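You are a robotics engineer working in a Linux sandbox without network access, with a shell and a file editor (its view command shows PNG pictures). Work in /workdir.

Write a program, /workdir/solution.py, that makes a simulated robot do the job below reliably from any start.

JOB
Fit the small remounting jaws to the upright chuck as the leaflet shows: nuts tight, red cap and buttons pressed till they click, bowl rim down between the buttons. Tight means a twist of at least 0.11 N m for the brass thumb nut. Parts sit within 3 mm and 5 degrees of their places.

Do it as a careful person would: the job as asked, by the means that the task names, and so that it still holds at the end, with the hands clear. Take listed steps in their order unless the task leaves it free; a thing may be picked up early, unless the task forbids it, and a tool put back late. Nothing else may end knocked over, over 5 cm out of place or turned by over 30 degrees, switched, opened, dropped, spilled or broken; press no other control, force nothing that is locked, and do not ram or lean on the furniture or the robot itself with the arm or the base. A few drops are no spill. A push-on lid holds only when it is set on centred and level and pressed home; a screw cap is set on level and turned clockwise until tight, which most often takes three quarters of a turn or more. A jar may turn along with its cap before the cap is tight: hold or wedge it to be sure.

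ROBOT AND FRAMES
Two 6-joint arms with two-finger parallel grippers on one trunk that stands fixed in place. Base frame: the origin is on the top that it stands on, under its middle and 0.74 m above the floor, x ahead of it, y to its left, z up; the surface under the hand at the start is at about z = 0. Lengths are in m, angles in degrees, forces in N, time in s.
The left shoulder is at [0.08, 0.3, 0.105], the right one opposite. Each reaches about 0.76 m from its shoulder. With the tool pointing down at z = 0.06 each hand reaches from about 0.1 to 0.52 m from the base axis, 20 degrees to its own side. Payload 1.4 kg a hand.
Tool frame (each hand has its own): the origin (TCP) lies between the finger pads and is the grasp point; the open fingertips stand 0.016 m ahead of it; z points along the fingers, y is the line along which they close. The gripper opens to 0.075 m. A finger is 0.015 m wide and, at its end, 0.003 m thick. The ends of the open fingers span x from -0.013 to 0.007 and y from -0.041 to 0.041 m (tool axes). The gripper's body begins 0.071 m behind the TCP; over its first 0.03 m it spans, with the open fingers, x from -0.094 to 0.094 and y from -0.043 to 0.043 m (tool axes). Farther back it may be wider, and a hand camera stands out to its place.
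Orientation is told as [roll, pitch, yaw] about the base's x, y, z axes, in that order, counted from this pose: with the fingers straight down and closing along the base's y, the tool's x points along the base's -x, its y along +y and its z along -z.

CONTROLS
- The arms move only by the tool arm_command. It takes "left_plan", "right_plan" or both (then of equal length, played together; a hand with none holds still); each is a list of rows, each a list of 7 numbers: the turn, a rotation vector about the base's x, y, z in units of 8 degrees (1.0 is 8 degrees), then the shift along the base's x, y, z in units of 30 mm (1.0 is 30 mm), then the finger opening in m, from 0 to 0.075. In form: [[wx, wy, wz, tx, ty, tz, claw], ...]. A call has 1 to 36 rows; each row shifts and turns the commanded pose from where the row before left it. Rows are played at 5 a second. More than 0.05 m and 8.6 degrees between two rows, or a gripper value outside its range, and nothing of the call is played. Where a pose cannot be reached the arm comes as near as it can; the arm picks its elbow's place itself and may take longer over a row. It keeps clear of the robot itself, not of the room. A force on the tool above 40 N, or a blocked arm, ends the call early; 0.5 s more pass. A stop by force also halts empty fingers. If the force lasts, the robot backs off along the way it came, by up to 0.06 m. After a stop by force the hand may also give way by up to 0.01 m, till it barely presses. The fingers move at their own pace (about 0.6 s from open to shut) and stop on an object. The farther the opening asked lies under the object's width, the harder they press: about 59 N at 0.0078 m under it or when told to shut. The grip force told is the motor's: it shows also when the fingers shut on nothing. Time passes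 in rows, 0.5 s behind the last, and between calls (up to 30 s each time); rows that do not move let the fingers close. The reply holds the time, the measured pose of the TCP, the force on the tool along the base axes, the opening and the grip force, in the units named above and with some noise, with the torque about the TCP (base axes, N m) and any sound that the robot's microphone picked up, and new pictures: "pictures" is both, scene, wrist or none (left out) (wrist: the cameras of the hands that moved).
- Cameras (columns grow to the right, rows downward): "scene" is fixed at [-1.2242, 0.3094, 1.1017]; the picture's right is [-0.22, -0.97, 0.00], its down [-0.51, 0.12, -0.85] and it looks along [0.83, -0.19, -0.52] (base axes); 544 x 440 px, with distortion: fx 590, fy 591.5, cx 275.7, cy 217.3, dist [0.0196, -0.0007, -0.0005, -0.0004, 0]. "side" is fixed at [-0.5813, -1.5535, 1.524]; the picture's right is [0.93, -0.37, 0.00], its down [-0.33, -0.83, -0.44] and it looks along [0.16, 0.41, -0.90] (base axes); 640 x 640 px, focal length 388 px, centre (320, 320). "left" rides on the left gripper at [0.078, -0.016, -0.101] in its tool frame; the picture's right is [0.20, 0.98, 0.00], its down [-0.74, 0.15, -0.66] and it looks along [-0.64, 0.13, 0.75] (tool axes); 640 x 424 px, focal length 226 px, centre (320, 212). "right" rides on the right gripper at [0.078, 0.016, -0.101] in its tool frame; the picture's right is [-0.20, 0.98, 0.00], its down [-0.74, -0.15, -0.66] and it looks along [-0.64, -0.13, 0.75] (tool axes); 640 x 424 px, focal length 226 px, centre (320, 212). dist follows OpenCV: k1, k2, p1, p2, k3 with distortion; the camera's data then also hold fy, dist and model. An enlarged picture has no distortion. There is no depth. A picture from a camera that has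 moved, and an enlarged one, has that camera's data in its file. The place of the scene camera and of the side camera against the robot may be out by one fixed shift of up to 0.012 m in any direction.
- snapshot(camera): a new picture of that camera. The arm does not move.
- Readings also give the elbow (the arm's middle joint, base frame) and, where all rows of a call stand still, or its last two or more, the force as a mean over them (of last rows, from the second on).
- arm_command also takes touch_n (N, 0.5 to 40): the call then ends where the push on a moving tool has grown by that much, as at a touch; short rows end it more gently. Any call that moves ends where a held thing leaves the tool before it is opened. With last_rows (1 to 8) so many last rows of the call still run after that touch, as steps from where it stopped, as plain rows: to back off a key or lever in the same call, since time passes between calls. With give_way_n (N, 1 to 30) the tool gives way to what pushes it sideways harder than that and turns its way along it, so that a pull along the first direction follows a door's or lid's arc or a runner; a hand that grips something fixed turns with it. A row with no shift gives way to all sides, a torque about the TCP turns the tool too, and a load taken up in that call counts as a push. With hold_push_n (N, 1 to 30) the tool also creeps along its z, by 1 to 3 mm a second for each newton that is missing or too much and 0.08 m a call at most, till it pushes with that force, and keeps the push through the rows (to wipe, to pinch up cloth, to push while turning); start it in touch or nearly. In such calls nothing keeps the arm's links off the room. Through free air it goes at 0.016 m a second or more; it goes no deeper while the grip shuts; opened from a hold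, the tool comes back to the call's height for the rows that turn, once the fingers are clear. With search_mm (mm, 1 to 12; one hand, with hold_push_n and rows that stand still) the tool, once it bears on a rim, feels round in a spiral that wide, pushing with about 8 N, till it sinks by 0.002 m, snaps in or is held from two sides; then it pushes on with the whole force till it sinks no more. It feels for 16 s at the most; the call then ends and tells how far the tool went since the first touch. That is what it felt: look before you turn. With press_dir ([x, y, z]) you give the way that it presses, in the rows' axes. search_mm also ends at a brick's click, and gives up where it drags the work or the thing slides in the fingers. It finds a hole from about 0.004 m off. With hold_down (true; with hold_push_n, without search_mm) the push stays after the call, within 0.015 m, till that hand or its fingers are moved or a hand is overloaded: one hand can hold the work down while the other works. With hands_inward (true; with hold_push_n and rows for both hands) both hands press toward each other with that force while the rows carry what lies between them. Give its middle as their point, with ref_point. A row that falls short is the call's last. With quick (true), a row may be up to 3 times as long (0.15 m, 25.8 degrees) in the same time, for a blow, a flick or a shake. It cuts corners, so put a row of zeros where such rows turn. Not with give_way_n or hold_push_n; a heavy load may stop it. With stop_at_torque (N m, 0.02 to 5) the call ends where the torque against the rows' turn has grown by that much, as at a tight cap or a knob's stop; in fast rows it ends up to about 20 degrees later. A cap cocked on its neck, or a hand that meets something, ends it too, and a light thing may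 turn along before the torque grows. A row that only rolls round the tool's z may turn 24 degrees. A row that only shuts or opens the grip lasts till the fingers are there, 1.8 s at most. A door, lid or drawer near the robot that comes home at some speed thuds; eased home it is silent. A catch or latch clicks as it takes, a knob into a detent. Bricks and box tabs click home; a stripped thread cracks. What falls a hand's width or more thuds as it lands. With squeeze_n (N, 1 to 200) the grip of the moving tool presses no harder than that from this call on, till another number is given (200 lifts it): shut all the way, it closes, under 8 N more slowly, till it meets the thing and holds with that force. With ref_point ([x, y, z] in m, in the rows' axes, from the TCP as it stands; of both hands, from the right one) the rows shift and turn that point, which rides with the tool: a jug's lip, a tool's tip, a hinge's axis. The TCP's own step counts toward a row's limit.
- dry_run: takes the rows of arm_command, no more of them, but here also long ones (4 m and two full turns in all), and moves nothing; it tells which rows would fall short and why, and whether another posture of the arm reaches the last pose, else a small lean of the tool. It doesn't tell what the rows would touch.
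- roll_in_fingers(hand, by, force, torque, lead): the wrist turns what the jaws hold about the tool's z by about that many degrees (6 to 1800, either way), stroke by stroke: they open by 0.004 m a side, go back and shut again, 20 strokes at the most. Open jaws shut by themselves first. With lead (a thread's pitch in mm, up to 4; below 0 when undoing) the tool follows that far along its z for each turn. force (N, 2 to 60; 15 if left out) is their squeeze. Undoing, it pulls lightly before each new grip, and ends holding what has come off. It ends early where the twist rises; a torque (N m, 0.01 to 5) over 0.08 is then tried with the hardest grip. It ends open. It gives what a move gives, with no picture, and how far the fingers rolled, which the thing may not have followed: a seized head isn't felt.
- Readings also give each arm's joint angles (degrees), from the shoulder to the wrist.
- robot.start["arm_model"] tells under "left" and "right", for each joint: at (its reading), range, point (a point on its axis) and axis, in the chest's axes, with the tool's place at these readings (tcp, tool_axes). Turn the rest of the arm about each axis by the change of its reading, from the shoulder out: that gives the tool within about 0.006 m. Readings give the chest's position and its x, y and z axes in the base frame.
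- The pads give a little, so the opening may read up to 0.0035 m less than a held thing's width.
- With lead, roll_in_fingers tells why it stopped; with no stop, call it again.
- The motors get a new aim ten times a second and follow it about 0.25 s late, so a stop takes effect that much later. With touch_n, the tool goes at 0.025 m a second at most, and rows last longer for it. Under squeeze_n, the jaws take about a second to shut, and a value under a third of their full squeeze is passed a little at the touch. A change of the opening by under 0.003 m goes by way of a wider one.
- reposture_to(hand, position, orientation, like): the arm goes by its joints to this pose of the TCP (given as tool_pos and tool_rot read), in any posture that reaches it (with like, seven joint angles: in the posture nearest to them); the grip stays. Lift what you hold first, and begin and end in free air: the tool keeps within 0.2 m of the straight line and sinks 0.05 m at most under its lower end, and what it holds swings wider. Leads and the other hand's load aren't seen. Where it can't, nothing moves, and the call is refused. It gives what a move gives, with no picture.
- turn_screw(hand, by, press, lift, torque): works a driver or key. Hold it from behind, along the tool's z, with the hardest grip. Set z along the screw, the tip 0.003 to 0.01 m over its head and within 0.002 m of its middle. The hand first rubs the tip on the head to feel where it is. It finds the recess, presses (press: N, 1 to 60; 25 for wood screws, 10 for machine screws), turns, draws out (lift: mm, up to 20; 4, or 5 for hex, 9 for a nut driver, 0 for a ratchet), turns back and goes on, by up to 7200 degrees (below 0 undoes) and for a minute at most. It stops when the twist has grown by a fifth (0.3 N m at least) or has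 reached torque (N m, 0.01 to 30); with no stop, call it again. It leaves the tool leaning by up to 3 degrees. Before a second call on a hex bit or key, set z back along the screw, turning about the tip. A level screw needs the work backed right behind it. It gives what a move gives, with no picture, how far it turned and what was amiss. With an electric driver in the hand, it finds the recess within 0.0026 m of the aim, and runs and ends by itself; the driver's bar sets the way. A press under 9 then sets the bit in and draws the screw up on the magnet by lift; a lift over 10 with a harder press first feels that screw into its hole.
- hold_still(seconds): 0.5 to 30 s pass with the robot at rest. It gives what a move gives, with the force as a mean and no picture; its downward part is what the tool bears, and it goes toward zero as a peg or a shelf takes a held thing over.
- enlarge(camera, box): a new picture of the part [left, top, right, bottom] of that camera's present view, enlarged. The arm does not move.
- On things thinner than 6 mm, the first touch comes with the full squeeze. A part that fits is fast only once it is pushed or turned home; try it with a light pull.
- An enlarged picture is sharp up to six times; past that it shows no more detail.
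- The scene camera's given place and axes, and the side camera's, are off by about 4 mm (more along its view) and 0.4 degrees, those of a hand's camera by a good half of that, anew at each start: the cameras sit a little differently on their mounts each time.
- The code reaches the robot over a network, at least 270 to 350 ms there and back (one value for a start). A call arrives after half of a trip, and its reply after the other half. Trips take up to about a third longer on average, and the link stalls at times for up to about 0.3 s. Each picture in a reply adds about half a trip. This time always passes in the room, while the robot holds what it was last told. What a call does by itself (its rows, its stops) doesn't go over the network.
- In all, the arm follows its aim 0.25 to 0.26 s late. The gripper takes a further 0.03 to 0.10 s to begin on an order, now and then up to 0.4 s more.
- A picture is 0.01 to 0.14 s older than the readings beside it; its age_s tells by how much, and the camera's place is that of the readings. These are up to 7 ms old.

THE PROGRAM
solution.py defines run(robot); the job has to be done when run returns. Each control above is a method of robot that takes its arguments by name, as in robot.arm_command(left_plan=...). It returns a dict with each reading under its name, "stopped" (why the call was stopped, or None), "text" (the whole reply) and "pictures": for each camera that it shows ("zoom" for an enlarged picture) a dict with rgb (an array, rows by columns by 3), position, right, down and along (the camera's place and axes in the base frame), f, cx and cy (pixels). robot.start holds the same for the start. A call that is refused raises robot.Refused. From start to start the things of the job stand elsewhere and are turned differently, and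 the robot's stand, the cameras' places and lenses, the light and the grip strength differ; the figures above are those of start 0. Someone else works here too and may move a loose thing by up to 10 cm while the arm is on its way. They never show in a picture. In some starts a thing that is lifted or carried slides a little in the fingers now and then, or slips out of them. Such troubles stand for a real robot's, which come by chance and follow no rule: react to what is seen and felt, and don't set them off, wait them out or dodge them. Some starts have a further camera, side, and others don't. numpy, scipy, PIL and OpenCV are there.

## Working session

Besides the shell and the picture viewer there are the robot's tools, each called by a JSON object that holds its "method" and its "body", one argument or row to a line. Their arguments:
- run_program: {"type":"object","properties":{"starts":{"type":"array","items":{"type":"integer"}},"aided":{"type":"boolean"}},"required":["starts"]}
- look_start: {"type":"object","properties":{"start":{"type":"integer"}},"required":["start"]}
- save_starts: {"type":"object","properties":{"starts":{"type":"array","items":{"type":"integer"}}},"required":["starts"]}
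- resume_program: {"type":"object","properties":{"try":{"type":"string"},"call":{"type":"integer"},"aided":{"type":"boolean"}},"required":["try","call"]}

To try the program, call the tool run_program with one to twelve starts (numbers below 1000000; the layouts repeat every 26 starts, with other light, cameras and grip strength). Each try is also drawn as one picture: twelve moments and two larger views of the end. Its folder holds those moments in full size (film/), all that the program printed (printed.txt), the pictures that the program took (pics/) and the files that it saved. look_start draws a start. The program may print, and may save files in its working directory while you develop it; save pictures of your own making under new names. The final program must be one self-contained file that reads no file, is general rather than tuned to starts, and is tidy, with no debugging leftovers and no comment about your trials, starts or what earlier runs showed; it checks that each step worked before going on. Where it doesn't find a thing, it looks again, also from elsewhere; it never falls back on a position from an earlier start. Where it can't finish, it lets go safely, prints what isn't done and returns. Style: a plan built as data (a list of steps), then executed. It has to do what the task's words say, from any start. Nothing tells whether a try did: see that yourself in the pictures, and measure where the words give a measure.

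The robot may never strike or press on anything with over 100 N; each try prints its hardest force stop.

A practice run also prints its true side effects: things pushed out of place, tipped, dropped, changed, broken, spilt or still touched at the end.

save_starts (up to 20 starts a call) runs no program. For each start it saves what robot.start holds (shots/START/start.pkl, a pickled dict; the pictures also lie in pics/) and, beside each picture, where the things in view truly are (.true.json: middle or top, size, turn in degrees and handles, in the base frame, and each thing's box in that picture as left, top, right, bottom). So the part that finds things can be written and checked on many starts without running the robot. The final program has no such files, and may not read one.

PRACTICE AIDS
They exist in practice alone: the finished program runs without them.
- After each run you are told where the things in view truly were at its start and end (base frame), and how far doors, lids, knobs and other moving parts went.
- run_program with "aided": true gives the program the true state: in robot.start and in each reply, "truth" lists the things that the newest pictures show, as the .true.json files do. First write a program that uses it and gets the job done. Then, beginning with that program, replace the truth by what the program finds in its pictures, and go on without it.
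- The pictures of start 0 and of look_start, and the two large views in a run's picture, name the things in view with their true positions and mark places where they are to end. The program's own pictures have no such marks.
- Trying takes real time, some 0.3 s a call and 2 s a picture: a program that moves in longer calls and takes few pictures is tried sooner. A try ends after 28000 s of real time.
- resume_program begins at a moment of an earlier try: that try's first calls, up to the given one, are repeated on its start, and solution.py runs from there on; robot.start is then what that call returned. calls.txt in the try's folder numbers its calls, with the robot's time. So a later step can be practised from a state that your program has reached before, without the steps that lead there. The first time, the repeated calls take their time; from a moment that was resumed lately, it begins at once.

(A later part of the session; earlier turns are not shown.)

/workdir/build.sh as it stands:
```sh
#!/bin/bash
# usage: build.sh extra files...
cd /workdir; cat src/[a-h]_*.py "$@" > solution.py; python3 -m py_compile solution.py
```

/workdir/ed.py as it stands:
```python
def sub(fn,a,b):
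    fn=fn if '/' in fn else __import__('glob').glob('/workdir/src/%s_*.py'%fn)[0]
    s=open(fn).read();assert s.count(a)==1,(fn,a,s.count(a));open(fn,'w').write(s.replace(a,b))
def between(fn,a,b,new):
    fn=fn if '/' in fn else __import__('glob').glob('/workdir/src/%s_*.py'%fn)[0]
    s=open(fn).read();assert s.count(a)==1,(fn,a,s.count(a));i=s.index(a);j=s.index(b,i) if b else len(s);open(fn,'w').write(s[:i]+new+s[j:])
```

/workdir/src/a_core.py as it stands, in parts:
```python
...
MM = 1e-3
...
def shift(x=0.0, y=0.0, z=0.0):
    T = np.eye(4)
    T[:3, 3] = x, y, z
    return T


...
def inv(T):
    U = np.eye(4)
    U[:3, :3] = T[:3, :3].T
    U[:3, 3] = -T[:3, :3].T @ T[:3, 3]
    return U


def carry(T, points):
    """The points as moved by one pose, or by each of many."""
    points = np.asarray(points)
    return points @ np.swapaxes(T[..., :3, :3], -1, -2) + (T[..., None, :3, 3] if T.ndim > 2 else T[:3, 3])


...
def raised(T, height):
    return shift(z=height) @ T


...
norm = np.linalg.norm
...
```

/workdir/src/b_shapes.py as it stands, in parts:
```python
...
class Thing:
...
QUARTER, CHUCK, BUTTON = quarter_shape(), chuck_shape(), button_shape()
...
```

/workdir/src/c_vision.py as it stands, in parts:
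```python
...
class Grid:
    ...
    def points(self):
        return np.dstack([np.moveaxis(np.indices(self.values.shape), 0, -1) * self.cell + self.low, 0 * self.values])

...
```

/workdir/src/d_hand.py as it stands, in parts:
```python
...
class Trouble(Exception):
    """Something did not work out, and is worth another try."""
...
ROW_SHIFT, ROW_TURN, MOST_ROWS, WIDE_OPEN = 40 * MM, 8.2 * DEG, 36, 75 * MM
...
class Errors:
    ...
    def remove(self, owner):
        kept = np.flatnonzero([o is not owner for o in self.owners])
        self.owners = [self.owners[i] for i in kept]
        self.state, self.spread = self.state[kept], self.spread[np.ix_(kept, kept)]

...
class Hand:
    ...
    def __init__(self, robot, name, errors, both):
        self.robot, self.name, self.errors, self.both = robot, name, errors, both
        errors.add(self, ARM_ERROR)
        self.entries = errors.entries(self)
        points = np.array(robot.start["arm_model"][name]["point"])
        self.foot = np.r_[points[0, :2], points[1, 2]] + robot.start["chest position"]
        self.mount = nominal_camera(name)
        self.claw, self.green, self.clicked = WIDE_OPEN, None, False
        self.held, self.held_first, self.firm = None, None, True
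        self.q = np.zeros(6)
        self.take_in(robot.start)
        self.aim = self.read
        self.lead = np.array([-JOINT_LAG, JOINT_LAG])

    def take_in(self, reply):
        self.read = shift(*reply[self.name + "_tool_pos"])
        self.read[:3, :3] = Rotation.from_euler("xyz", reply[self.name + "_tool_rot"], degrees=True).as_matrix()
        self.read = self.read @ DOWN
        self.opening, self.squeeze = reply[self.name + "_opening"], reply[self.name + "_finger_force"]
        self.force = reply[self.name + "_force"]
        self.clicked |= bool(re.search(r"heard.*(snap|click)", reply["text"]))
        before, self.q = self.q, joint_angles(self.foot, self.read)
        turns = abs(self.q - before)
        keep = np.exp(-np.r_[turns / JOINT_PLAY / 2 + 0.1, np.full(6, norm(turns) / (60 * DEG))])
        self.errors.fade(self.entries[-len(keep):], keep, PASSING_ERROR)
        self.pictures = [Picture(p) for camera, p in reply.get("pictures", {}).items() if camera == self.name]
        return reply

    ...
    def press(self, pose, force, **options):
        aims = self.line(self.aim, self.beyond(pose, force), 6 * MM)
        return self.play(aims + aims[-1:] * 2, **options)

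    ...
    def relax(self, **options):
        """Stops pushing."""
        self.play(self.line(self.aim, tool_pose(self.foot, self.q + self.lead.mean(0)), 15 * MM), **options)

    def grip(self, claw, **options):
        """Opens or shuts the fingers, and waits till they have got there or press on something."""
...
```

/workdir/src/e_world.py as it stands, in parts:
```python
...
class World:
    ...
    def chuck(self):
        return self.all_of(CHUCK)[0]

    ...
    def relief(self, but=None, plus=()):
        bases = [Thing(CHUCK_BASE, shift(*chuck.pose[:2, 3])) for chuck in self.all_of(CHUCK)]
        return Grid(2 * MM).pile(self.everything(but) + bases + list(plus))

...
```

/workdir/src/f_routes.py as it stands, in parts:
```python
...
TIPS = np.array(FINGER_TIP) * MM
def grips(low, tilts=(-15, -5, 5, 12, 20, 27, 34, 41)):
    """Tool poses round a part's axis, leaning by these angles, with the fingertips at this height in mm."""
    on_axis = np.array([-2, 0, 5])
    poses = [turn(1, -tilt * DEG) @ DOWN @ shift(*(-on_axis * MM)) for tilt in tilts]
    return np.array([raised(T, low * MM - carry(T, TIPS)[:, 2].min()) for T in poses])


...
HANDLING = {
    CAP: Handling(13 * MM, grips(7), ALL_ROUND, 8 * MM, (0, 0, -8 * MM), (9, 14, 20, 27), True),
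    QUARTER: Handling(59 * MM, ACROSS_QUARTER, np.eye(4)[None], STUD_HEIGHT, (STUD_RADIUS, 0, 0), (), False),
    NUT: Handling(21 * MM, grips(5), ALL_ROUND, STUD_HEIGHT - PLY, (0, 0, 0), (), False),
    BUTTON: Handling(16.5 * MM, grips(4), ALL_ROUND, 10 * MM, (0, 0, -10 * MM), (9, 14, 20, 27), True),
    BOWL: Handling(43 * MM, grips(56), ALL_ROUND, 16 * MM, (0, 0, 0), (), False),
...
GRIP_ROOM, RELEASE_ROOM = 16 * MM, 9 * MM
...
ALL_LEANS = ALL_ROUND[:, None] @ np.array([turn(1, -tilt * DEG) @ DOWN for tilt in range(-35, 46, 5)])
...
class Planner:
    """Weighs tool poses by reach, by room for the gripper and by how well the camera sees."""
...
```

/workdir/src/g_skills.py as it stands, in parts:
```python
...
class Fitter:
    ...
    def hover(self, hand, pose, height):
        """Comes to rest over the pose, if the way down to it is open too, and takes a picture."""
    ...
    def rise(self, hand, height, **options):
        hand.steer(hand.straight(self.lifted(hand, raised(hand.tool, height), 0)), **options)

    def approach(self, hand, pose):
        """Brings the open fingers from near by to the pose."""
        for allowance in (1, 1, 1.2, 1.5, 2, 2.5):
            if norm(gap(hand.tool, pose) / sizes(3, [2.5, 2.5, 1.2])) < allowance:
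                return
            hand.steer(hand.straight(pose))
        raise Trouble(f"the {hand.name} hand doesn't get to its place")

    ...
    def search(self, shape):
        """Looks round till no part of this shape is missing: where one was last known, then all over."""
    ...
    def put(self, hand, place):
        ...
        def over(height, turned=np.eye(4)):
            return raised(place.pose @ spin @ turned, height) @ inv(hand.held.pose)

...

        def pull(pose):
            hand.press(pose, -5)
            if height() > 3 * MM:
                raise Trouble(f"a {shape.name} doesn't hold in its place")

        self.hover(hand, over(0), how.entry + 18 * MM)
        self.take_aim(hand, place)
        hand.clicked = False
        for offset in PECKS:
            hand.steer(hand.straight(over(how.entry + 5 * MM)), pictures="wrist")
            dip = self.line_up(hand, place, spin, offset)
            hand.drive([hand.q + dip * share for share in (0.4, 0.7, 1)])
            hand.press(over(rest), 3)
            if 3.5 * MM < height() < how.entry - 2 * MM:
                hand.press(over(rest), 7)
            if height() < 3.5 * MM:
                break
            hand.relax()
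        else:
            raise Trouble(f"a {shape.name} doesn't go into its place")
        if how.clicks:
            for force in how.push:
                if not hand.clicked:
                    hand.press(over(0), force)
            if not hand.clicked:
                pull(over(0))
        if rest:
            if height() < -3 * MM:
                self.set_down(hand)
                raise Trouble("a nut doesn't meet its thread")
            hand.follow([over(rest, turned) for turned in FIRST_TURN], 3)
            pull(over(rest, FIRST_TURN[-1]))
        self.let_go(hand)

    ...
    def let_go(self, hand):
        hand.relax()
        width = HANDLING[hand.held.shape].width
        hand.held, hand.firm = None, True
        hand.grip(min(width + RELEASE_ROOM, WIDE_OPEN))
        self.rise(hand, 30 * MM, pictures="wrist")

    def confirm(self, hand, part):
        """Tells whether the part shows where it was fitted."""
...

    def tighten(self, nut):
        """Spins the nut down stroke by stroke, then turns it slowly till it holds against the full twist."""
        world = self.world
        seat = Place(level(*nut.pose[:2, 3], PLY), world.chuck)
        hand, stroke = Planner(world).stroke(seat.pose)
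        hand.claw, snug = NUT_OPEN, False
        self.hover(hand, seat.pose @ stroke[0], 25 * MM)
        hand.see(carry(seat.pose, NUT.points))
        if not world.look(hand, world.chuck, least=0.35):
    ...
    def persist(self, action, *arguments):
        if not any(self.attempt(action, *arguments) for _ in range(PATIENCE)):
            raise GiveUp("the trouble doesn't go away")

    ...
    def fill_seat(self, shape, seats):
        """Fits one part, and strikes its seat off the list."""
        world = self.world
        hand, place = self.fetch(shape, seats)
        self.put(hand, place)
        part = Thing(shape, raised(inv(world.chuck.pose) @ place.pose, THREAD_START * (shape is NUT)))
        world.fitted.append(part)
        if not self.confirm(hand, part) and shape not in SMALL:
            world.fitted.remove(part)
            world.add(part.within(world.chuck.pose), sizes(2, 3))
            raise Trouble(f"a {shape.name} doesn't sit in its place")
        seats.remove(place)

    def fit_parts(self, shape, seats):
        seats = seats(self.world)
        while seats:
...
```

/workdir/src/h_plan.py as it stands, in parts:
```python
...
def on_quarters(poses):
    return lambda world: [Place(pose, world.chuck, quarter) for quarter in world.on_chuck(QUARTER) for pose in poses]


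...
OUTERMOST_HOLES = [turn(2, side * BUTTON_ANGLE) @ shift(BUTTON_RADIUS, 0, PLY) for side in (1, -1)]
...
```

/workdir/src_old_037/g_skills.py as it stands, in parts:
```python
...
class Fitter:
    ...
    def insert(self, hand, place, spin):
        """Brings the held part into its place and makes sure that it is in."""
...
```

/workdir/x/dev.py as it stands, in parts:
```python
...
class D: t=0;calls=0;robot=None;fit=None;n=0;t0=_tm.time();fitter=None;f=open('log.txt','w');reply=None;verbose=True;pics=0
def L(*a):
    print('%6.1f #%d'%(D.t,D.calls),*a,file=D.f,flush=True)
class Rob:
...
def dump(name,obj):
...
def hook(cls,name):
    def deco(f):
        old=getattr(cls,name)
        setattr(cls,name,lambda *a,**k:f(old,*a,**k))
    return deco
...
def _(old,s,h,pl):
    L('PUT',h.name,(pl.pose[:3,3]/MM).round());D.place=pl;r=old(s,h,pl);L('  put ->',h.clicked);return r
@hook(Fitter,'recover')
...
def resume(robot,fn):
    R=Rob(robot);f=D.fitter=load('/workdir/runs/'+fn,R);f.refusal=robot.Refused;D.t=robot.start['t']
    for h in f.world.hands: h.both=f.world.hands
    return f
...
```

```bash
cd /workdir && sed -n 1,18p src/f_routes.py; sed -n 26,111p src/f_routes.py; sed -n 150,255p src/f_routes.py
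```

```text
# ---------------------------------------------------------------- which hand takes what, and how

TIPS = np.array(FINGER_TIP) * MM


def grips(low, tilts=(-15, -5, 5, 12, 20, 27, 34, 41)):
    """Tool poses round a part's axis, leaning by these angles, with the fingertips at this height in mm."""
    on_axis = np.array([-2, 0, 5])
    poses = [turn(1, -tilt * DEG) @ DOWN @ shift(*(-on_axis * MM)) for tilt in tilts]
    return np.array([raised(T, low * MM - carry(T, TIPS)[:, 2].min()) for T in poses])


# width: between the pads; entry: how high over its seat a part first touches;
# lead: the point that has to meet its mate; push: the presses in N that seat it.
Handling = namedtuple("Handling", "width grips spins entry lead push clicks")
ALL_ROUND = np.array([turn(2, a * DEG) for a in range(0, 360, 15)])
ACROSS_QUARTER = np.vstack([turn(2, a * DEG) @ shift(63 * MM) @ turn(2, side * DEG) @ grips(2)
                            for a in (0, -22, 22, -32, 32) for side in (90, -90)])
GRIP_ROOM, RELEASE_ROOM = 16 * MM, 9 * MM
FIRM_OVERHANG = 28.5 * MM  # A part that is gripped farther from its middle droops in the fingers.
FIRST_TURN, STROKE_STEP = ALL_ROUND[:-7:-1], 7.5 * DEG
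ALL_LEANS = ALL_ROUND[:, None] @ np.array([turn(1, -tilt * DEG) @ DOWN for tilt in range(-35, 46, 5)])
SHOVE, SHUT = 55 * MM, 4 * MM
NEVER = 200.0

# The robot keeps points inside its fingers, palms and cameras out of these rods (two ends
# and a radius), which lie round its mast and round each arm's foot and upper arm. All in mm.
FINGER_CORE = np.linspace([[-4, -5, 3], [-46, 8, -40]], [[-4, 15, -62], [-75, 19, -78]], 5).reshape(-1, 3)
PALM_CORE, CAMERA_CORE = box((-11, -82), (-30, 0, 30), [-75]), box([0], [0], [-15])
MAST_RODS = [((0, 0, 0), (0, 0, 25), 68), ((5, 0, 30), (-186, 0, 500), 56)]
FOOT_RODS = [((0, -67, 41), (0, 67, 41), 57), ((0, 0, 0), (0, 0, 110), 72)]
ARM_RODS = [((0, 0, 0), (0, 0, 264), 60)]


def depth_in(rods, points):
    """How deep in mm the deepest of the points lies in the rods."""
    depths = []
    for start, end, radius in rods:
        along, offsets = np.subtract(end, start), points / MM - start
        nearest = np.clip(offsets @ along / (along @ along), 0, 1)[..., None] * along
        depths.append(radius - norm(offsets - nearest, axis=-1).min(-1))
    return np.max(depths, axis=0)


class Place:
    """Where a part is to go: a pose on the chuck, or on a part that is fitted to it."""

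    def __init__(self, pose, chuck, part=None):
        self.within, self.chuck, self.part = pose, chuck, part

    @property
    def pose(self):
        return self.chuck.pose @ (self.part.pose @ self.within if self.part else self.within)


Route = namedtuple("Route", "hand thing grip place strain")


class Planner:
    """Weighs tool poses by reach, by room for the gripper and by how well the camera sees."""

    def __init__(self, world, relief=None):
        self.world, self.relief, self.unknown = world, relief or world.relief(), world.unknown()
        self.fringe = Grid(self.relief.cell)
        self.fringe.values = ndimage.grey_dilation(self.relief.values, size=9)

    def crowding(self, hand, q, opening):
        """How deep in mm the hand at these joint angles is in the room that the robot keeps round itself."""
        finger = FINGER_CORE * MM + [0, opening / 2, 0]
        core = np.vstack([finger, finger * [1, -1, 1], PALM_CORE, carry(hand.mount, CAMERA_CORE)])
        points = carry(tool_pose(hand.foot, q), core)
        depths = [depth_in(MAST_RODS, points)]
        for arm in self.world.hands:
            shoulder = joint_frames(arm.foot, q if arm is hand else PARKED)[1]
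            depths += [depth_in(FOOT_RODS, points - arm.foot * [1, 1, 0]),
                       depth_in(ARM_RODS, carry(np.linalg.inv(shoulder), points))]
        return np.max(depths, axis=0)

    def costs(self, hand, poses, opening, rise, push=0, wary=0.3):
        q = hand.rough_angles(poses)
        room = np.minimum(joint_room(q), joint_room(hand.rough_angles(raised(poses, rise)))) / DEG
        cost, within = np.full(room.shape, NEVER), room > 1
        poses, q, room = poses[within], q[within], room[within]
        outline = hand_points(opening)
        points = carry(poses, outline)
        upper = points[:, outline[:, 2] < -20 * MM]
        sunk = (self.relief.at(points) - points[..., 2]).max(-1, initial=0) / MM
        grazing = np.minimum((self.fringe.at(upper) - upper[..., 2] + 3 * MM).max(-1, initial=0) / MM, 25)
        elbow = SHOULDER_OUT + UPPER_ARM * np.sin(q[:, 1]) - 0.05
        elbow = hand.foot + ring(elbow, 0, q[:, 0])
        astray = np.maximum(self.unknown.at(points).max(-1, initial=0), self.unknown.at(elbow)) / MM
        crowded = np.maximum(self.crowding(hand, q, opening) + 20, 0)
        failed = sum(np.exp(-(((q - angles) / (12 * DEG)) ** 2).sum(1))
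                     for who, angles in self.world.failures if who is hand)
        tilt = np.arctan2(-poses[:, 2, 0], -poses[:, 2, 2]) / DEG
        overhang = -0.24 * np.sin(q[:, 1:4].sum(1)) - 0.044 * np.cos(q[:, 5])
        short = np.maximum(q[:, 3] + push * overhang / JOINT_STIFFNESS[3] - JOINT_HIGH[3], 0) / DEG
        stretched = np.maximum(-30 - q[:, 2] / DEG, 0)
        cost[within] = (np.maximum(7 - room, 0) + 25 * sunk + grazing + wary * astray + ((tilt - 8) / 14) ** 2 + short
                        + 15 * failed + (q[:, 5] / (80 * DEG)) ** 2 + (crowded / 4) ** 2 + (stretched / 10) ** 2)
        return np.minimum(cost, NEVER)

    def taking(self, hand, thing):
        """The cost of each spin and grip for taking the thing."""
    def route(self, shape, seats, detour):
        """The move to a seat that leaves the other parts easiest. Its strain is the cost of the taking.

        A part that has fallen over comes first. It gets no place yet, nor does a part
        that is easier by the cost of a detour to just take than to take to a seat.
        """
        things = self.world.all_of(shape)
        for thing in things:
            if shape in SMALL and lean(thing.pose) > 20 * DEG:
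                return self.righting(thing, seats)
        costs, takes = np.split(self.table(shape, things, seats + [None]), [len(seats)], axis=1)
        best = costs.min((2, 3))
        if best.min() >= min(takes.min() + detour, NEVER):
            i = takes.min((1, 2, 3)).argmin()
            return self.route_of(things[i], None, takes[i, 0])
        pairs = np.ndindex(best.shape) if shape is QUARTER else zip(*linear_sum_assignment(best))
        totals = {(i, j): best[i, j] + self.outlook(things[i], seats[j], things, seats)
                  + 30 * apart(things[i].centre, self.world.chuck.centre) for i, j in pairs if best[i, j] < NEVER}
        i, j = min(totals, key=totals.get)
        return self.route_of(things[i], seats[j], costs[i, j])

    def righting(self, thing, seats):
        """How to take a small part that has fallen over: so that it can go to a seat, or else from its upper side."""
        shape, axis, hands = thing.shape, thing.pose[:3, 2], self.world.hands
        middle = level(*carry(thing.pose, (0, 0, 12 * MM)), np.arctan2(axis[1], axis[0]))
        poses = (middle @ ALL_LEANS @ shift(z=-9 * MM)).reshape(-1, 4, 4)
        poses = poses[abs(poses[:, :3, 1] @ axis) < 0.15]
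        floor = max(carry(thing.pose, shape.points)[:, 2].min(), 0) + 2 * MM
        poses[:, 2, 3] += np.maximum(floor - carry(poses, TIPS)[..., 2].min(-1), 0)
        grips, askew = inv(thing.pose) @ poses, np.arccos(np.clip(-poses[:, :3, 2] @ axis, -1, 1)) / DEG
        takes = np.array([self.costs(hand, poses, HANDLING[shape].width + GRIP_ROOM, 12 * MM) for hand in hands])
        puts = [np.min([self.putting(hand, shape, seat, grips).min(0) for seat in seats], axis=0) for hand in hands]
        totals = takes + np.minimum(puts, 20 + askew) + NEVER * (takes == NEVER)
        index, best = np.unravel_index(totals.argmin(), totals.shape)
        return Route(hands[index], thing, grips[best], None, takes[index, best])

    def shove(self, thing):
        """A hand and the first and last pose of its shut fingers, to push a thing over the table to a roomier place."""
        shape, hands = thing.shape, self.world.hands
        without, own = Planner(self.world, self.world.relief(but=thing)), Grid(2 * MM).pile([thing])
        tools = ALL_LEANS @ shift(z=-TIPS[:, 2].max())
        tools[..., 2, 3] -= carry(tools, TIPS)[..., 2].min(-1) - 3.5 * MM
        steps, options = np.arange(80) * MM, [(NEVER / 2, None)]
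        for way in ALL_ROUND[:, :3, 0]:
            there = Thing(shape, level(*(thing.pose[:3, 3] + way * SHOVE)[:2], 0, heading(thing.pose)))
            if without.relief.at(carry(there.pose, shape.points)).max() > 0:
                continue
            later = np.sort([without.taking(hand, there) for hand in hands], axis=None)[:12].mean()
            behind = steps[own.at(thing.centre - way * steps[:, None]) > 0].max() + 16 * MM
            first = shift(*(thing.centre - way * behind)[:2]) @ tools
            last = shift(*way * (SHOVE + 12 * MM)) @ first
            for hand in hands:
                costs = np.maximum(self.costs(hand, first, SHUT, 12 * MM), without.costs(hand, last, SHUT, 12 * MM))
                best = np.unravel_index(costs.argmin(), costs.shape)
                options.append((costs[best] + later, (hand, first[best], last[best])))
        return min(options, key=lambda option: option[0])[1]

    def seat_for(self, hand, seats, detour):
        """The best seat for what the hand holds, unless the hold isn't firm or a detour costs less."""
        costs = [self.putting_held(hand, seat).min() for seat in seats]
        return seats[np.argmin(costs)] if hand.firm and min(costs) < detour else None

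    def stopover(self, hand):
        """The tool's pose for setting down on bare table what it holds, as near to upright as may be."""
        shape, hands, points = hand.held.shape, self.world.hands, self.unknown.points()
        bare = (self.relief.at(points) == 0) & (self.unknown.values == 0) & (points[..., 0] > 0.08)
        bare &= np.all([apart(points, arm.foot) > 0.1 for arm in hands], axis=0)
        room = ndimage.distance_transform_edt(bare) * self.unknown.cell
        spots = points[::4, ::4][room[::4, ::4] > np.ptp(shape.points[:, 1]) / 2 + 25 * MM]
        spots = spots[np.argsort(np.max([apart(spots, arm.foot) for arm in hands], axis=0))[:30]]
        if len(spots):
            poses = np.array([shift(*spot) for spot in spots])[:, None, None] @ ALL_LEANS @ shift(*-hand.held.centre)
            load = np.vstack([TIPS, carry(hand.held.pose, shape.points)])
            poses[..., 2, 3] -= carry(poses[0], load)[..., 2].min(-1) - 0.1 * MM
            costs = self.costs(hand, poses, HANDLING[shape].width + RELEASE_ROOM, 30 * MM)
            leans = np.arccos(np.clip((poses @ hand.held.pose)[..., 2, 2], -1, 1)) / DEG
            taking_anew = np.minimum(costs[..., :1] + costs[..., -1:], 60) / 2 * (leans > 45)
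            best = np.unravel_index((costs + leans + taking_anew).argmin(), costs.shape)
            if costs[best] < NEVER / 2:
                return poses[best]
        raise Trouble(f"there is no room to set a {shape.name} down")

    def stroke(self, pose):
        """The hand, the grip and the run of spins that turn a nut at this pose farthest clockwise."""
        spins = np.array([turn(2, -a) for a in np.arange(0, 4 * np.pi, STROKE_STEP)])
        how, options = HANDLING[NUT], []
        for hand in self.world.hands:
            costs = self.costs(hand, pose @ spins[:, None] @ how.grips, how.width + GRIP_ROOM, 4 * MM)
            for grip, column in zip(how.grips, costs.T):
                runs, count = ndimage.label(column < 20)
                for run in (runs == i + 1 for i in range(count)):
                    options.append((1 / (1 + column[run].mean() / 6) * run.sum(), hand, spins[run] @ grip))
        if not options:
            raise Trouble("no hand can turn a nut")
        return max(options, key=lambda option: option[0])[1:]

    def view(self, point, side):
        """A hand and a pose from which its camera sees the point, from the given side if it can."""
        looks = np.array([turn(1, -tilt * DEG) @ DOWN @ shift(-5 * MM, 0, -0.15) for tilt in (0, 15, 30, 45)])
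        poses = shift(*point) @ ALL_ROUND[:, None] @ looks
        costs = np.array([self.costs(hand, poses, WIDE_OPEN, 0, wary=2)
                          + 4 * abs(hand.rough_angles(poses)[..., 5] - side) for hand in self.world.hands])
        index, spin, look = np.unravel_index(costs.argmin(), costs.shape)
        return (self.world.hands[index], poses[spin, look]) if costs.min() < 20 else (None, None)
```

```bash
cd /workdir && cat src/e_world.py
```

```text
# ---------------------------------------------------------------- what stands where

STOCK = {BOARD: 1, QUARTER: 4, BOWL: 1, CHUCK: 1, CAP: 1, NUT: 4, BUTTON: 8}
SMALL = (CAP, NUT, BUTTON)
TURNS = {BOARD: np.arange(0, 180, 10) * DEG, QUARTER: np.arange(0, 360, 12) * DEG}
SIGHT = sizes(0.12, 0.12)
REACH = 0.68
LEANS_AT_REST = {CAP: (0, 61, 121), NUT: (46, 90, 135, 180), BUTTON: (45, 90, 135, 180), QUARTER: (), BOWL: ()}

# A fallen part rests on a level surface or is propped on something. For each case: how far it
# may be from the first guess, the doubt that is left after a fit, and how much less likely it is.
RESTS = [(sizes([1, 1, 12], [8, 8, 0.5]), sizes([1, 1, 0.01], 0.3), 0.0),
         (sizes(15, 10), sizes([4, 4, 0.01], [0.3, 0.3, 4]), 0.08)]


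def ways_to_lie(shape):
    """Poses in which a part that has fallen may lie on a level surface, with its middle over the origin."""
    poses = [turn(2, yaw) @ turn(1, angle * DEG) @ turn(2, -yaw) @ shift(*-shape.middle)
             for angle in LEANS_AT_REST[shape] for yaw in (np.arange(0, 360, 30) * DEG if angle % 180 else [0])]
    return [raised(T, -carry(T, shape.points)[:, 2].min()) for T in poses]


class World:
    def __init__(self, robot):
        self.errors = Errors()
        self.hands = []
        self.hands += [Hand(robot, name, self.errors, self.hands) for name in HANDS]
        self.things = []
        self.fitted = []
        self.last_seen = {}
        self.failures = []
        self.table = Grid(10 * MM)
        low, high = (extreme([hand.read[:2, 3] for hand in self.hands], axis=0) for extreme in (np.min, np.max))
        x, y, _ = np.moveaxis(self.table.points(), -1, 0)
        self.table.values[(x < high[0] + 0.03) & (y > low[1] - 0.08) & (y < high[1] + 0.08)] = 1

    def all_of(self, shape):
        return [thing for thing in self.things if thing.shape is shape]

    def on_chuck(self, shape):
        return [part for part in self.fitted if part.shape is shape]

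    @property
    def chuck(self):
        return self.all_of(CHUCK)[0]

    def missing(self, shape):
        known = self.things + self.fitted + [hand.held for hand in self.hands if hand.held]
        return STOCK[shape] - sum(thing.shape is shape for thing in known)

    @staticmethod
    def on(board, thing):
        local = carry(inv(board.pose), thing.centre)
        return thing is not board and local[2] > BOARD_TOP and all(abs(local[:2]) < board.shape.points.max(0)[:2])

    def with_parts(self, thing):
        """The thing, and for the chuck all that is fitted to it."""
        return [thing] + [part.within(thing.pose) for part in self.fitted if thing.shape is CHUCK]

    def everything(self, but=None):
        return [piece for thing in self.things if thing is not but for piece in self.with_parts(thing)]

    def around(self, hand, thing):
        """All that may hide the thing from this hand's camera."""
        eye = hand.camera[:3, 3]
        between = np.linspace(eye, thing.centre, 8)
        size = np.ptp(thing.shape.points[:, 1]) / 2 + 0.04 * (thing.shape is CHUCK) + 0.02
        return hand.body() + [other for other in self.everything(but=thing)
                              if apart(between, other.centre).min() < size + np.ptp(other.shape.points[:, 1]) / 2]

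    def relief(self, but=None, plus=()):
        bases = [Thing(CHUCK_BASE, shift(*chuck.pose[:2, 3])) for chuck in self.all_of(CHUCK)]
        return Grid(2 * MM).pile(self.everything(but) + bases + list(plus))

    def unknown(self):
        """How deep each cell lies in the area where no table has been seen, and where a wall may stand."""
        free = (self.table.values > 0) | (Grid(self.table.cell).pile(self.everything()).values > 0)
        free |= ndimage.binary_closing(free, iterations=4)
        depth = Grid(self.table.cell)
        depth.values = ndimage.distance_transform_edt(~free) * depth.cell
        return depth

    def add(self, thing, doubt):
        self.things.append(thing)
        self.errors.add(thing, doubt)

    def remove(self, thing):
        self.last_seen[thing.shape] = thing.centre
        self.things.remove(thing)
        self.errors.remove(thing)

    def look(self, hand, thing, stray=0.0, least=0.5, fewest=20):
        """Fits the thing in the hand's picture, which corrects the places of both. It may have strayed that far."""
        hand.see()
        errors, camera, pivot = self.errors, hand.camera, shift(*thing.centre)
        pieces, others, entries = self.with_parts(thing), self.around(hand, thing), errors.entries(thing)
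        turns = thing.shape in TURNS or thing.shape is CHUCK or lean(thing.pose) > 20 * DEG
        errors.loosen(entries, np.array([0, 0, stray / 0.1 * turns, stray, stray, 0]))
        effect = np.zeros((6, len(errors.state)))
        effect[:, hand.entries] = -lever(thing.centre - hand.tool[:3, 3]) @ hand.effect(hand.read)
        effect[:, entries] = np.eye(6)

        def expected():
            return effect @ errors.spread @ effect.T + np.diag(SIGHT ** 2)

        prior, found = expected(), NO_FIT
        doubt = np.sqrt(np.diag(prior))
        if doubt[3:5].max() < 1.5 * MM:
            found = fit(hand.pictures, camera, pieces, others, pivot, prior, FINE_REACHES)
        if found.quality < least + 0.1:
            count = min(int(doubt[2] / DEG), 18 if thing.shape is CHUCK else 6) * turns
            extent = np.clip(3 * doubt[3:5].max(), 10 * MM, 20 * MM if thing.shape in SMALL else 36 * MM)
            start = scan(hand.pictures[0], camera, pieces, others, pivot, extent, max(2 * MM, extent / 14),
                         np.arange(-count, count + 1) * 2.5 * DEG)
            surprise = np.maximum(norm(start[3:]) / 2 - doubt[3:5].max(), 0) * np.array([0, 0, 0, 1, 1, 1])
            wide = prior + np.diag(surprise ** 2)
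            second = fit(hand.pictures, camera, pieces, others, pivot, wide, (5, 4) + FINE_REACHES, start)
            if second.quality > max(found.quality + 0.05, least):
                errors.loosen(hand.entries[-6:], surprise)
                prior, found = expected(), second
        if found.quality < least or found.count < fewest:
            return False
        errors.learn(effect, prior, found)
        for known in self.things:
            entries, pivot = errors.entries(known), shift(*known.centre)
            known.pose = pivot @ twist(errors.state[entries]) @ inv(pivot) @ known.pose
            errors.state[entries] = 0
        return True

    def measure(self, hand, part, doubt):
        """Fits one part of those on the chuck by itself, after a look at the whole chuck."""
        frame = self.chuck.pose
        thing = part.within(frame)
        others = hand.body() + [other.within(frame) for other in self.fitted if other is not part]
        pivot = thing.pose @ shift(*part.shape.middle)
        found = fit(hand.pictures, hand.camera, [thing], others, pivot, np.diag(doubt ** 2), FINE_REACHES)
        if found.quality > 0.5 and found.count >= 15:
            part.pose = inv(frame) @ pivot @ twist(found.change) @ inv(pivot) @ thing.pose
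        return found.quality > 0.5 and found.count >= 15

    def in_view(self, hand, thing):
        camera = hand.camera
        ahead = thing.centre - camera[:3, 3]
        return (0.03 < ahead @ camera[:3, 2] and norm(ahead) < 0.42
                and hand.pictures[0].inside(hand.pictures[0].project(camera, thing.centre), 10))

    def take_bearings(self, hand):
        """Fits the large things that show in the hand's picture."""
        hand.see()
        for thing in [t for t in self.things if t.shape not in SMALL and self.in_view(hand, t)]:
            self.look(hand, thing, least=0.6)

    def doubles(self, thing):
        """Whether a like thing is already known at this one's place."""
        size = max(0.45 * np.ptp(thing.shape.points[:, 1]), 12 * MM)
        return any(other is not thing and other.shape is thing.shape and apart(other.centre, thing.centre) < size
                   for other in self.everything())

    def how_it_lies(self, hand, shape, spot, upright):
        """The pose near the spot in which a part that may have fallen matches best, and its doubt."""
        hand.see(carry(spot, box((-1, 1), (-1, 1), (0, 1)) / MM * np.ptp(shape.points, axis=0).max() * 0.7))
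        others, matches = self.around(hand, Thing(shape, spot @ upright)), []
        for pose in [upright] + ways_to_lie(shape):
            thing = Thing(shape, spot @ pose)
            pivot = shift(*thing.centre)
            start = scan(hand.pictures[-1], hand.camera, [thing], others, pivot, 10 * MM, 2 * MM)
            for leeway, doubt, handicap in RESTS:
                found = fit(hand.pictures, hand.camera, [thing], others, pivot, np.diag(leeway ** 2),
                            (5, 4) + FINE_REACHES, start)
                merit = found.quality * found.count / (found.count + 15) - handicap + 0.03 * (pose is upright)
                matches.append((merit, pivot @ twist(found.change) @ inv(pivot) @ thing.pose, doubt))
        return max(matches, key=lambda match: match[0])[1:]

    def find(self, hand, shape):
        """Seeks in the hand's picture the things of this shape that are missing."""
        picture, astray = hand.pictures[0], shape in self.last_seen and shape in LEANS_AT_REST
        alike = likeness(picture.tints() - hand.green, shape.tint)
        supports = [self.all_of(BOARD) if shape in SMALL else []]
        supports += [[thing for thing in self.everything() if thing.shape not in SMALL]] * astray
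        floors = [Grid(3 * MM if shape in SMALL else 6 * MM).pile(things) for things in supports]
        places = np.unique(np.vstack([floor.tops() for floor in floors]), axis=0)
        places = places[(apart(places, hand.camera[:3, 3]) < 0.35)
                        & np.any([apart(places, h.foot) < REACH for h in self.hands], axis=0)]
        if astray:
            for thing in self.everything():
                places = places[~thing.hides(hand.camera[:3, 3], places + [0, 0, 12 * MM], -1 * MM)]
        elif shape in (BUTTON, CAP):
            places = places[places[:, 2] > 0]
        upright = shift(-shape.middle[0], 0, CHUCK_TOP * (shape is CHUCK))
        similar = [thing for thing in self.everything() if norm(thing.shape.tint - shape.tint) < 0.3]
        blind = picture.cover(hand.camera, hand.body() + similar)
        seen_from, yaws, misses = hand.camera, TURNS.get(shape, np.zeros(1)), 0
        for blot in blots(picture, seen_from, alike, blind, Thing(shape, upright), places, yaws):
            corrected = hand.camera @ inv(seen_from) @ blot
            spot = level(*corrected[:2, 3], blot[2, 3], heading(corrected))
            thing, doubt = Thing(shape, spot @ upright), sizes([0.15, 0.15, 0.01], 0.3)
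            if self.doubles(thing):
                continue
            if astray:
                thing.pose, doubt = self.how_it_lies(hand, shape, spot, upright)
            self.add(thing, doubt)
            whole = len(thing.edges(hand.camera[:3, 3]).points)
            seen = self.look(hand, thing, 0.1, 0.55, whole * (0.65 if shape is BOARD else 0.45))
            if not seen or self.doubles(thing):
                self.errors.remove(self.things.pop())
                misses += 1
            if misses == 4 or self.missing(shape) == 0:
                break

    def take_stock(self, hand):
        """Learns what it can from the hand's picture: missing things, and where there is bare table."""
        hand.see()
        picture = hand.pictures[0]
        if hand.green is None:
            hand.green = table_tint(picture, picture.cover(hand.camera, hand.body()[:2]))
        if hand.green is None:
            return
        self.take_bearings(hand)
        for shape in STOCK:
            if self.missing(shape) > 0 and (shape not in SMALL or self.all_of(BOARD)):
                self.find(hand, shape)
        camera, points = hand.camera, self.table.points()
        pixels = picture.project(camera, points)
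        shown = picture.inside(pixels) & (norm(points - camera[:3, 3], axis=-1) < 0.5)
        shown &= (points - camera[:3, 3]) @ camera[:3, 2] > 0.03
        tints = picture.sample(pixels, picture.tints()) - hand.green
        self.table.values[shown & (norm(tints[..., :2], axis=-1) < 0.09)] = 1
```

```bash
cd /workdir && cat > /tmp/p1.py <<'EOF'
import sys; sys.path.insert(0,'/workdir')
from ed import *
sub('d','self.claw, self.green, self.clicked = WIDE_OPEN, None, False','self.claw, self.green, self.last_sound = WIDE_OPEN, None, None')
sub('d','''        self.clicked |= bool(re.search(r"heard.*(snap|click)", reply["text"]))
''','''        for sound in re.findall("snap|click|pop", reply["text"].partition("heard")[2]):
            self.last_sound = sound
''')
sub('f','''    def seat_for(self''','''    def poke(self, point):
        """A hand and a pose in which the lowest edge of its shut fingertips touches the point from above."""
        poses, hands = ALL_LEANS.reshape(-1, 4, 4), self.world.hands
        edges = carry(poses, TIPS[:2] * [1, 0, 1])
        poses = np.array([shift(*point - ends[ends[:, 2].argmin()]) @ pose for pose, ends in zip(poses, edges)])
        costs = np.array([self.costs(hand, raised(poses, 2 * MM), 0, 15 * MM, 12) for hand in hands])
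        index, best = np.unravel_index(costs.argmin(), costs.shape)
        return hands[index], poses[best]

    def seat_for(self''')
sub('g','hand.clicked = False','hand.last_sound = None')
sub('g','''                if not hand.clicked:
                    hand.press(over(0), force)
            if not hand.clicked:
''','''                if not hand.last_sound:
                    hand.press(over(0), force)
            if not hand.last_sound:
''')
sub('g','''    def tighten(self, nut):''','''    def press_home(self, part):
        """Presses on a part that has popped out of its catch, with the shut fingertips, till it clicks and stays."""
        world, how = self.world, HANDLING[part.shape]

        def top():
            return carry(world.chuck.pose @ part.pose, (0, 0, part.shape.points[:, 2].max()))

        planned = top()
        hand, pose = Planner(world).poke(planned)
        hand.claw, hand.last_sound = 0, "pop"
        self.hover(hand, pose, 20 * MM)
        if not self.confirm(hand, part):
            raise Trouble(f"a {part.shape.name} doesn't show in its place")
        pose = shift(*top() - planned) @ pose
        self.approach(hand, raised(pose, 4 * MM))
        for force in how.push:
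            if hand.last_sound == "pop":
                hand.press(pose, force)
        hand.relax()
        self.rise(hand, 30 * MM)
        if hand.last_sound == "pop":
            raise Trouble(f"a {part.shape.name} doesn't click home")

    def tighten(self, nut):''')
sub('g','''        seats.remove(place)
''','''        seats.remove(place)
        if HANDLING[shape].clicks and hand.last_sound == "pop":
            self.persist(self.press_home, part)
''')
sub('/workdir/x/dev.py',"L('  put ->',h.clicked)","L('  put ->',h.last_sound)")
EOF
python3 /tmp/p1.py && cat >> x/dev.py <<'EOF'
@hook(Fitter,'press_home')
def _(old,s,p):
    L('PRESS HOME',p.shape.name,(p.pose[:3,3]/MM).round(1));dump('home%04d.pkl'%D.calls,s);D.place=None;old(s,p);L('  home ok')
EOF
cat > x/e11.py <<'EOF'
CASES={1279.2:'044_start143/step_button_493.pkl',1212.8:'044_start128'}
def run(robot):
    import glob
    try:
        t=robot.start['t'];best=None
        for fn in glob.glob('/workdir/runs/04[24]_*/log.txt')+glob.glob('/workdir/runs/037_*/log.txt'):
            lines=open(fn).read().split('\n')
            for i,l in enumerate(lines):
                if 'heard: pop' in l and abs(float(l.split()[0])-t)<.06: best=fn,lines,i
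        fn,lines,i=best;d=fn.split('/')[-2]
        f=resume(robot,d+'/'+glob.glob('/workdir/runs/'+d+'/step_button_*.pkl')[0].split('/')[-1]);f.goal=None;w=f.world
        seats=on_quarters(OUTERMOST_HOLES)(w)
        def spot(l): return np.array([float(v) for v in l.split('[')[1].split(']')[0].split()])*MM
        def part_at(l):
            s=min(seats,key=lambda s:norm((inv(w.chuck.pose)@s.pose)[:3,3]-spot(l)));return Thing(BUTTON,inv(w.chuck.pose)@s.pose)
        for l in lines[:i]:
            if 'confirm button' in l: w.fitted.append(part_at(l))
        part=part_at(next(l for l in lines[i:] if 'confirm button' in l))
        for h in w.hands:
            h.last_sound=None;h.take_in(robot.start);h.aim=h.read;h.claw=h.opening
        name=[l for l in lines[:i] if ' PUT ' in l][-1].split()[3]
        h=next(h for h in w.hands if h.name==name);h.claw=0
        h.held=Thing(BUTTON,inv(h.tool)@w.chuck.pose@part.pose)
        f.let_go(h);w.fitted.append(part);f.confirm(h,part);L('sound',h.last_sound)
        f.persist(f.press_home,part)
        # light pull to test the latch
        for h in w.hands:
            if h.claw==0: break
        pose=w.chuck.pose@part.pose;how=HANDLING[BUTTON]
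        c=Planner(w,w.relief(but=w.chuck)).costs(h,pose@how.spins[:,None]@how.grips,how.width+GRIP_ROOM,12*MM)
        c=Planner(w).costs(h,raised(pose@how.spins[:,None]@how.grips,0),how.width+GRIP_ROOM,12*MM)
        a,b=np.unravel_index(c.argmin(),c.shape);g=how.spins[a]@how.grips[b]
        h.claw=how.width+GRIP_ROOM;f.hover(h,pose@g,25*MM);f.confirm(h,part);pose=w.chuck.pose@part.pose
        f.approach(h,pose@g);h.grip(0);L('gripped',h.opening)
        for F in (-2,-4,-6,-9,-12): h.press(pose@g,F)
        R=h.robot
        for dz in (-8,):
            r=R.arm_command(**{h.name+'_plan':[[0,0,0,0,0,-.2,0]]*5+[[0]*7]*3+[[0,0,0,0,0,.2,0]]*6+[[0]*7]*3+[[0,0,0,0,0,-.2,0]]*6+[[0]*7]*3},pictures='none')
    except Exception:
        import traceback;L(traceback.format_exc()[-900:])
    L('END real %.0f s, pictures %d'%(_tm.time()-D.t0,D.pics))
EOF
./build.sh x/dev.py x/e11.py
```

```text
(no output)
```

{"method": "resume_program", "body": {
  "try": "044_start143",
  "call": 613
}}

```text
start 143: the program ran to its end; ended at 1331 s after 24 calls; force stops 0; side effects: rj button3 is still touched; picture: runs/047_start143/film.png
truly, at the start (base frame, m): small plywood quarter middle [0.146, -0.188, 0.006], turned 4.0 degrees; small plywood quarter middle [0.299, -0.244, 0.006], turned -96.0 degrees; small plywood quarter middle [0.401, -0.26, 0.006], turned -90.0 degrees; small plywood quarter middle [0.368, 0.193, 0.006], turned -87.0 degrees; rough ash bowl middle [0.504, 0.3, 0.032], turned -96.0 degrees; red dust cap middle [0.238, 0.105, 0.023], turned -85.0 degrees; brass thumb nut middle [0.162, 0.279, 0.025], turned -64.0 degrees; black jaw button middle [0.224, 0.272, 0.021], turned -85.0 degrees; black jaw button middle [0.266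, 0.276, 0.021], turned -85.0 degrees; brass thumb nut middle [0.186, 0.227, 0.025], turned -85.0 degrees; black jaw button middle [0.227, 0.23, 0.021], turned -85.0 degrees; black jaw button middle [0.269, 0.234, 0.021], turned -85.0 degrees; brass thumb nut middle [0.176, 0.184, 0.025], turned 116.0 degrees; black jaw button middle [0.231, 0.189, 0.021], turned -85.0 degrees; black jaw button middle [0.273, 0.192, 0.021], turned -85.0 degrees; brass thumb nut middle [0.192, 0.143, 0.025], turned -85.0 degrees
truly, at the end (base frame, m): small plywood quarter middle [0.248, -0.002, 0.078], turned 0.0 degrees; small plywood quarter middle [0.248, -0.118, 0.078], turned -180.0 degrees; small plywood quarter middle [0.19, -0.06, 0.078], turned 90.0 degrees; small plywood quarter middle [0.306, -0.06, 0.078], turned -90.0 degrees; rough ash bowl middle [0.504, 0.3, 0.032], turned -96.0 degrees; red dust cap middle [0.248, -0.06, 0.069], turned -101.0 degrees; brass thumb nut middle [0.248, -0.014, 0.091], turned -116.0 degrees; black jaw button middle [0.22, 0.274, 0.021], turned -85.0 degrees; black jaw button middle [0.262, 0.277, 0.021], turned -85.0 degrees; brass thumb nut middle [0.202, -0.06, 0.091], turned -140.0 degrees; black jaw button middle [0.279, 0.014, 0.087], turned -124.0 degrees; black jaw button middle [0.324, -0.026, 0.097], turned -124.0 degrees; brass thumb nut middle [0.294, -0.06, 0.091], turned 107.0 degrees; black jaw button middle [0.174, -0.091, 0.087], turned -124.0 degrees; black jaw button middle [0.218, -0.134, 0.087], turned -125.0 degrees; brass thumb nut middle [0.248, -0.106, 0.091], turned -94.0 degrees
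```

```bash
cd /workdir && cut -c1-200 runs/047_start143/log.txt | head -70
```

```text
1280.3 #1    << ['heard: snap']
1281.9 #2    << ['heard: pop']
1283.9 #4   look l chuck True q0.64 n719 [-0.03 -0.05  0.29  0.78 -0.29 -1.41]
1283.9 #4   measure button True q1.00 n44 [-0.33 -0.1  -0.23  0.04  0.06  0.09]
1283.9 #4   confirm button True [74.2 29.9 12.1] lean 0.3
1283.9 #4 sound pop
1283.9 #4 PRESS HOME button [74.2 29.9 12.1]
1297.6 #8   look r chuck True q0.73 n479 [ 0.16 -0.2   0.2  -0.05  0.32 -0.78]
1297.6 #8   measure button True q1.00 n44 [ 0.41 -0.22 -0.05  0.12  0.02 -0.09]
1297.6 #8   confirm button True [74.3 30.  12. ] lean 0.3
1300.4 #9   steer miss [ 0.04  0.02 -0.13 -0.91  0.77 -1.21] want [ 0.17  0.04  3.67 -3.86  0.04 -0.48] dq [ 0.13 -0.04  0.32 -0.26 -0.01 -0.3 ] lead [ 0.17  1.32 -0.81  0.11  0.49 -0.65] F [0.5, 0.8,
1301.7 #10   steer miss [-0.23  0.18 -0.23  0.24 -1.25 -0.71] want [-0.16  0.06 -0.35  0.31  0.01  0.29] dq [-0.16  0.12  0.    0.17 -0.05 -0.08] lead [-0.04  1.19 -1.5   0.78  0.08 -0.08] F [-0.5, -1
1304.1 #11    << ['heard: snap']
1304.1 #11   press 9 F [0.03, 0.23, 8.52] off [-0.44  0.26 -0.05 -0.73 -0.63  1.5 ]
1307.5 #13   home ok
1312.3 #16   look r chuck True q0.74 n563 [ 0.1  -0.16 -0.09  0.44  0.42 -0.71]
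1312.3 #16   measure button True q1.00 n44 [-0.05  0.34  0.13 -0.06 -0.05  0.07]
1312.3 #16   confirm button True [74.3 30.  12.1] lean 0.0
1315.3 #17   steer miss [ 0.22  0.02  0.03 -1.78  0.33  0.38] want [ 0.22  0.36  5.38 -5.37  0.05 -0.44] dq [ 0.15 -0.36  0.41 -0.13  0.16 -0.12] lead [ 0.3   1.49 -0.56 -0.1   0.29 -0.73] F [-0.1, -0
1316.7 #18 gripped 0.0159
1318.5 #19   press -2 F [-1.11, -1.94, -3.62] off [ 0.02 -0.21 -0.1  -0.61 -0.69  0.92]
1319.9 #20   press -4 F [-0.37, -0.7, -3.89] off [ 0.09 -0.28  0.01 -0.9  -0.19  1.19]
1321.4 #21   press -6 F [0.64, 0.19, -5.04] off [ 0.09 -0.28  0.01 -0.9  -0.39  1.29]
1323.1 #22    << ['heard: pop']
1323.1 #22   press -9 F [0.64, -0.14, -1.0] off [ 0.83 -0.94  0.02 -0.91  0.24 11.21]
1324.8 #23   press -12 F [1.16, 0.89, 0.15] off [ 1.95 -2.07  0.03  1.48  2.38 19.86]
1330.8 #24 END real 28 s, pictures 6
```

```bash
cd /workdir && cat > x/e12.py <<'EOF'
def run(robot):
    R=Rob(robot);s=robot.start
    name='left' if s['left_opening']<.03 else 'right'
    def go(*dzs):
        rows=[]
        for dz in dzs: rows+=[[0,0,0,0,0,dz/30/4,0]]*4+[[0]*7]*3
        r=R.arm_command(**{name+'_plan':rows},pictures='none');L(dzs,r[name+'_tool_pos'],r[name+'_force'],[k for k in r if 'hear' in k or 'sound' in k])
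    go(17,-20)
    go(20,-20,20)
    go(-20,20,-20)
    go(20)
    go(-20,20)
EOF
./build.sh x/dev.py x/e12.py
```

```text
(no output)
```

{"method": "resume_program", "body": {
  "try": "044_start143",
  "call": 593
}}

```text
start 143: the program ran to its end; ended at 1264 s after 5 calls; force stops 0; side effects: rj button2 is still touched; picture: runs/048_start143/film.png
truly, at the start (base frame, m): small plywood quarter middle [0.146, -0.188, 0.006], turned 4.0 degrees; small plywood quarter middle [0.299, -0.244, 0.006], turned -96.0 degrees; small plywood quarter middle [0.401, -0.26, 0.006], turned -90.0 degrees; small plywood quarter middle [0.368, 0.193, 0.006], turned -87.0 degrees; rough ash bowl middle [0.504, 0.3, 0.032], turned -96.0 degrees; red dust cap middle [0.238, 0.105, 0.023], turned -85.0 degrees; brass thumb nut middle [0.162, 0.279, 0.025], turned -64.0 degrees; black jaw button middle [0.224, 0.272, 0.021], turned -85.0 degrees; black jaw button middle [0.266, 0.276, 0.021], turned -85.0 degrees; brass thumb nut middle [0.186, 0.227, 0.025], turned -85.0 degrees; black jaw button middle [0.227, 0.23, 0.021], turned -85.0 degrees; black jaw button middle [0.269, 0.234, 0.021], turned -85.0 degrees; brass thumb nut middle [0.176, 0.184, 0.025], turned 116.0 degrees; black jaw button middle [0.231, 0.189, 0.021], turned -85.0 degrees; black jaw button middle [0.273, 0.192, 0.021], turned -85.0 degrees; brass thumb nut middle [0.192, 0.143, 0.025], turned -85.0 degrees
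truly, at the end (base frame, m): small plywood quarter middle [0.248, -0.002, 0.078], turned 0.0 degrees; small plywood quarter middle [0.248, -0.118, 0.078], turned -180.0 degrees; small plywood quarter middle [0.19, -0.06, 0.078], turned 90.0 degrees; small plywood quarter middle [0.306, -0.06, 0.078], turned -90.0 degrees; rough ash bowl middle [0.504, 0.3, 0.032], turned -96.0 degrees; red dust cap middle [0.248, -0.06, 0.069], turned -101.0 degrees; brass thumb nut middle [0.248, -0.014, 0.091], turned -116.0 degrees; black jaw button middle [0.222, 0.273, 0.021], turned -85.0 degrees; black jaw button middle [0.264, 0.277, 0.021], turned -85.0 degrees; brass thumb nut middle [0.202, -0.06, 0.091], turned -140.0 degrees; black jaw button middle [0.279, 0.014, 0.093], turned -124.0 degrees; black jaw button middle [0.267, 0.235, 0.021], turned -85.0 degrees; brass thumb nut middle [0.294, -0.06, 0.091], turned 107.0 degrees; black jaw button middle [0.174, -0.091, 0.087], turned -124.0 degrees; black jaw button middle [0.218, -0.134, 0.087], turned -125.0 degrees; brass thumb nut middle [0.248, -0.106, 0.091], turned -94.0 degrees
```

```bash
cd /workdir && cut -c1-200 runs/048_start143/log.txt | head -70
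```

```text
1247.2 #1 (17, -20) [0.2802, 0.0228, 0.1018] [2.0, -1.7, 7.1] []
1252.3 #2    << ['heard: pop']
1252.3 #2 (20, -20, 20) [0.2803, 0.0227, 0.1073] [-0.4, 2.0, -0.6] ['heard']
1257.4 #3    << ['heard: snap']
1257.4 #3 (-20, 20, -20) [0.2803, 0.0227, 0.1019] [2.4, -1.8, 6.5] ['heard']
1259.6 #4    << ['heard: pop']
1259.6 #4 (20,) [0.2807, 0.0223, 0.1121] [-1.9, 1.3, -0.7] ['heard']
1263.3 #5 (-20, 20) [0.2808, 0.0229, 0.1087] [-1.3, 1.5, -0.6] []
```

```bash
cd /workdir && cat > x/e12.py <<'EOF'
def run(robot):
    R=Rob(robot);s=robot.start
    name='left' if s['left_opening']<.03 else 'right'
    def go(*dzs):
        rows=[]
        for dz in dzs: rows+=[[0,0,0,0,0,dz/30/4,0]]*4+[[0]*7]*3
        r=R.arm_command(**{name+'_plan':rows},pictures='none');L(dzs,r[name+'_tool_pos'],r[name+'_force'],repr(r.get('heard')))
    go(19,-23)
    go(23,-23,23)
    go(-23,23,-23)
    go(23)
    go(-23,23)
    go(-23,23,-23,23,-23)
EOF
./build.sh x/dev.py x/e12.py
```

```text
(no output)
```

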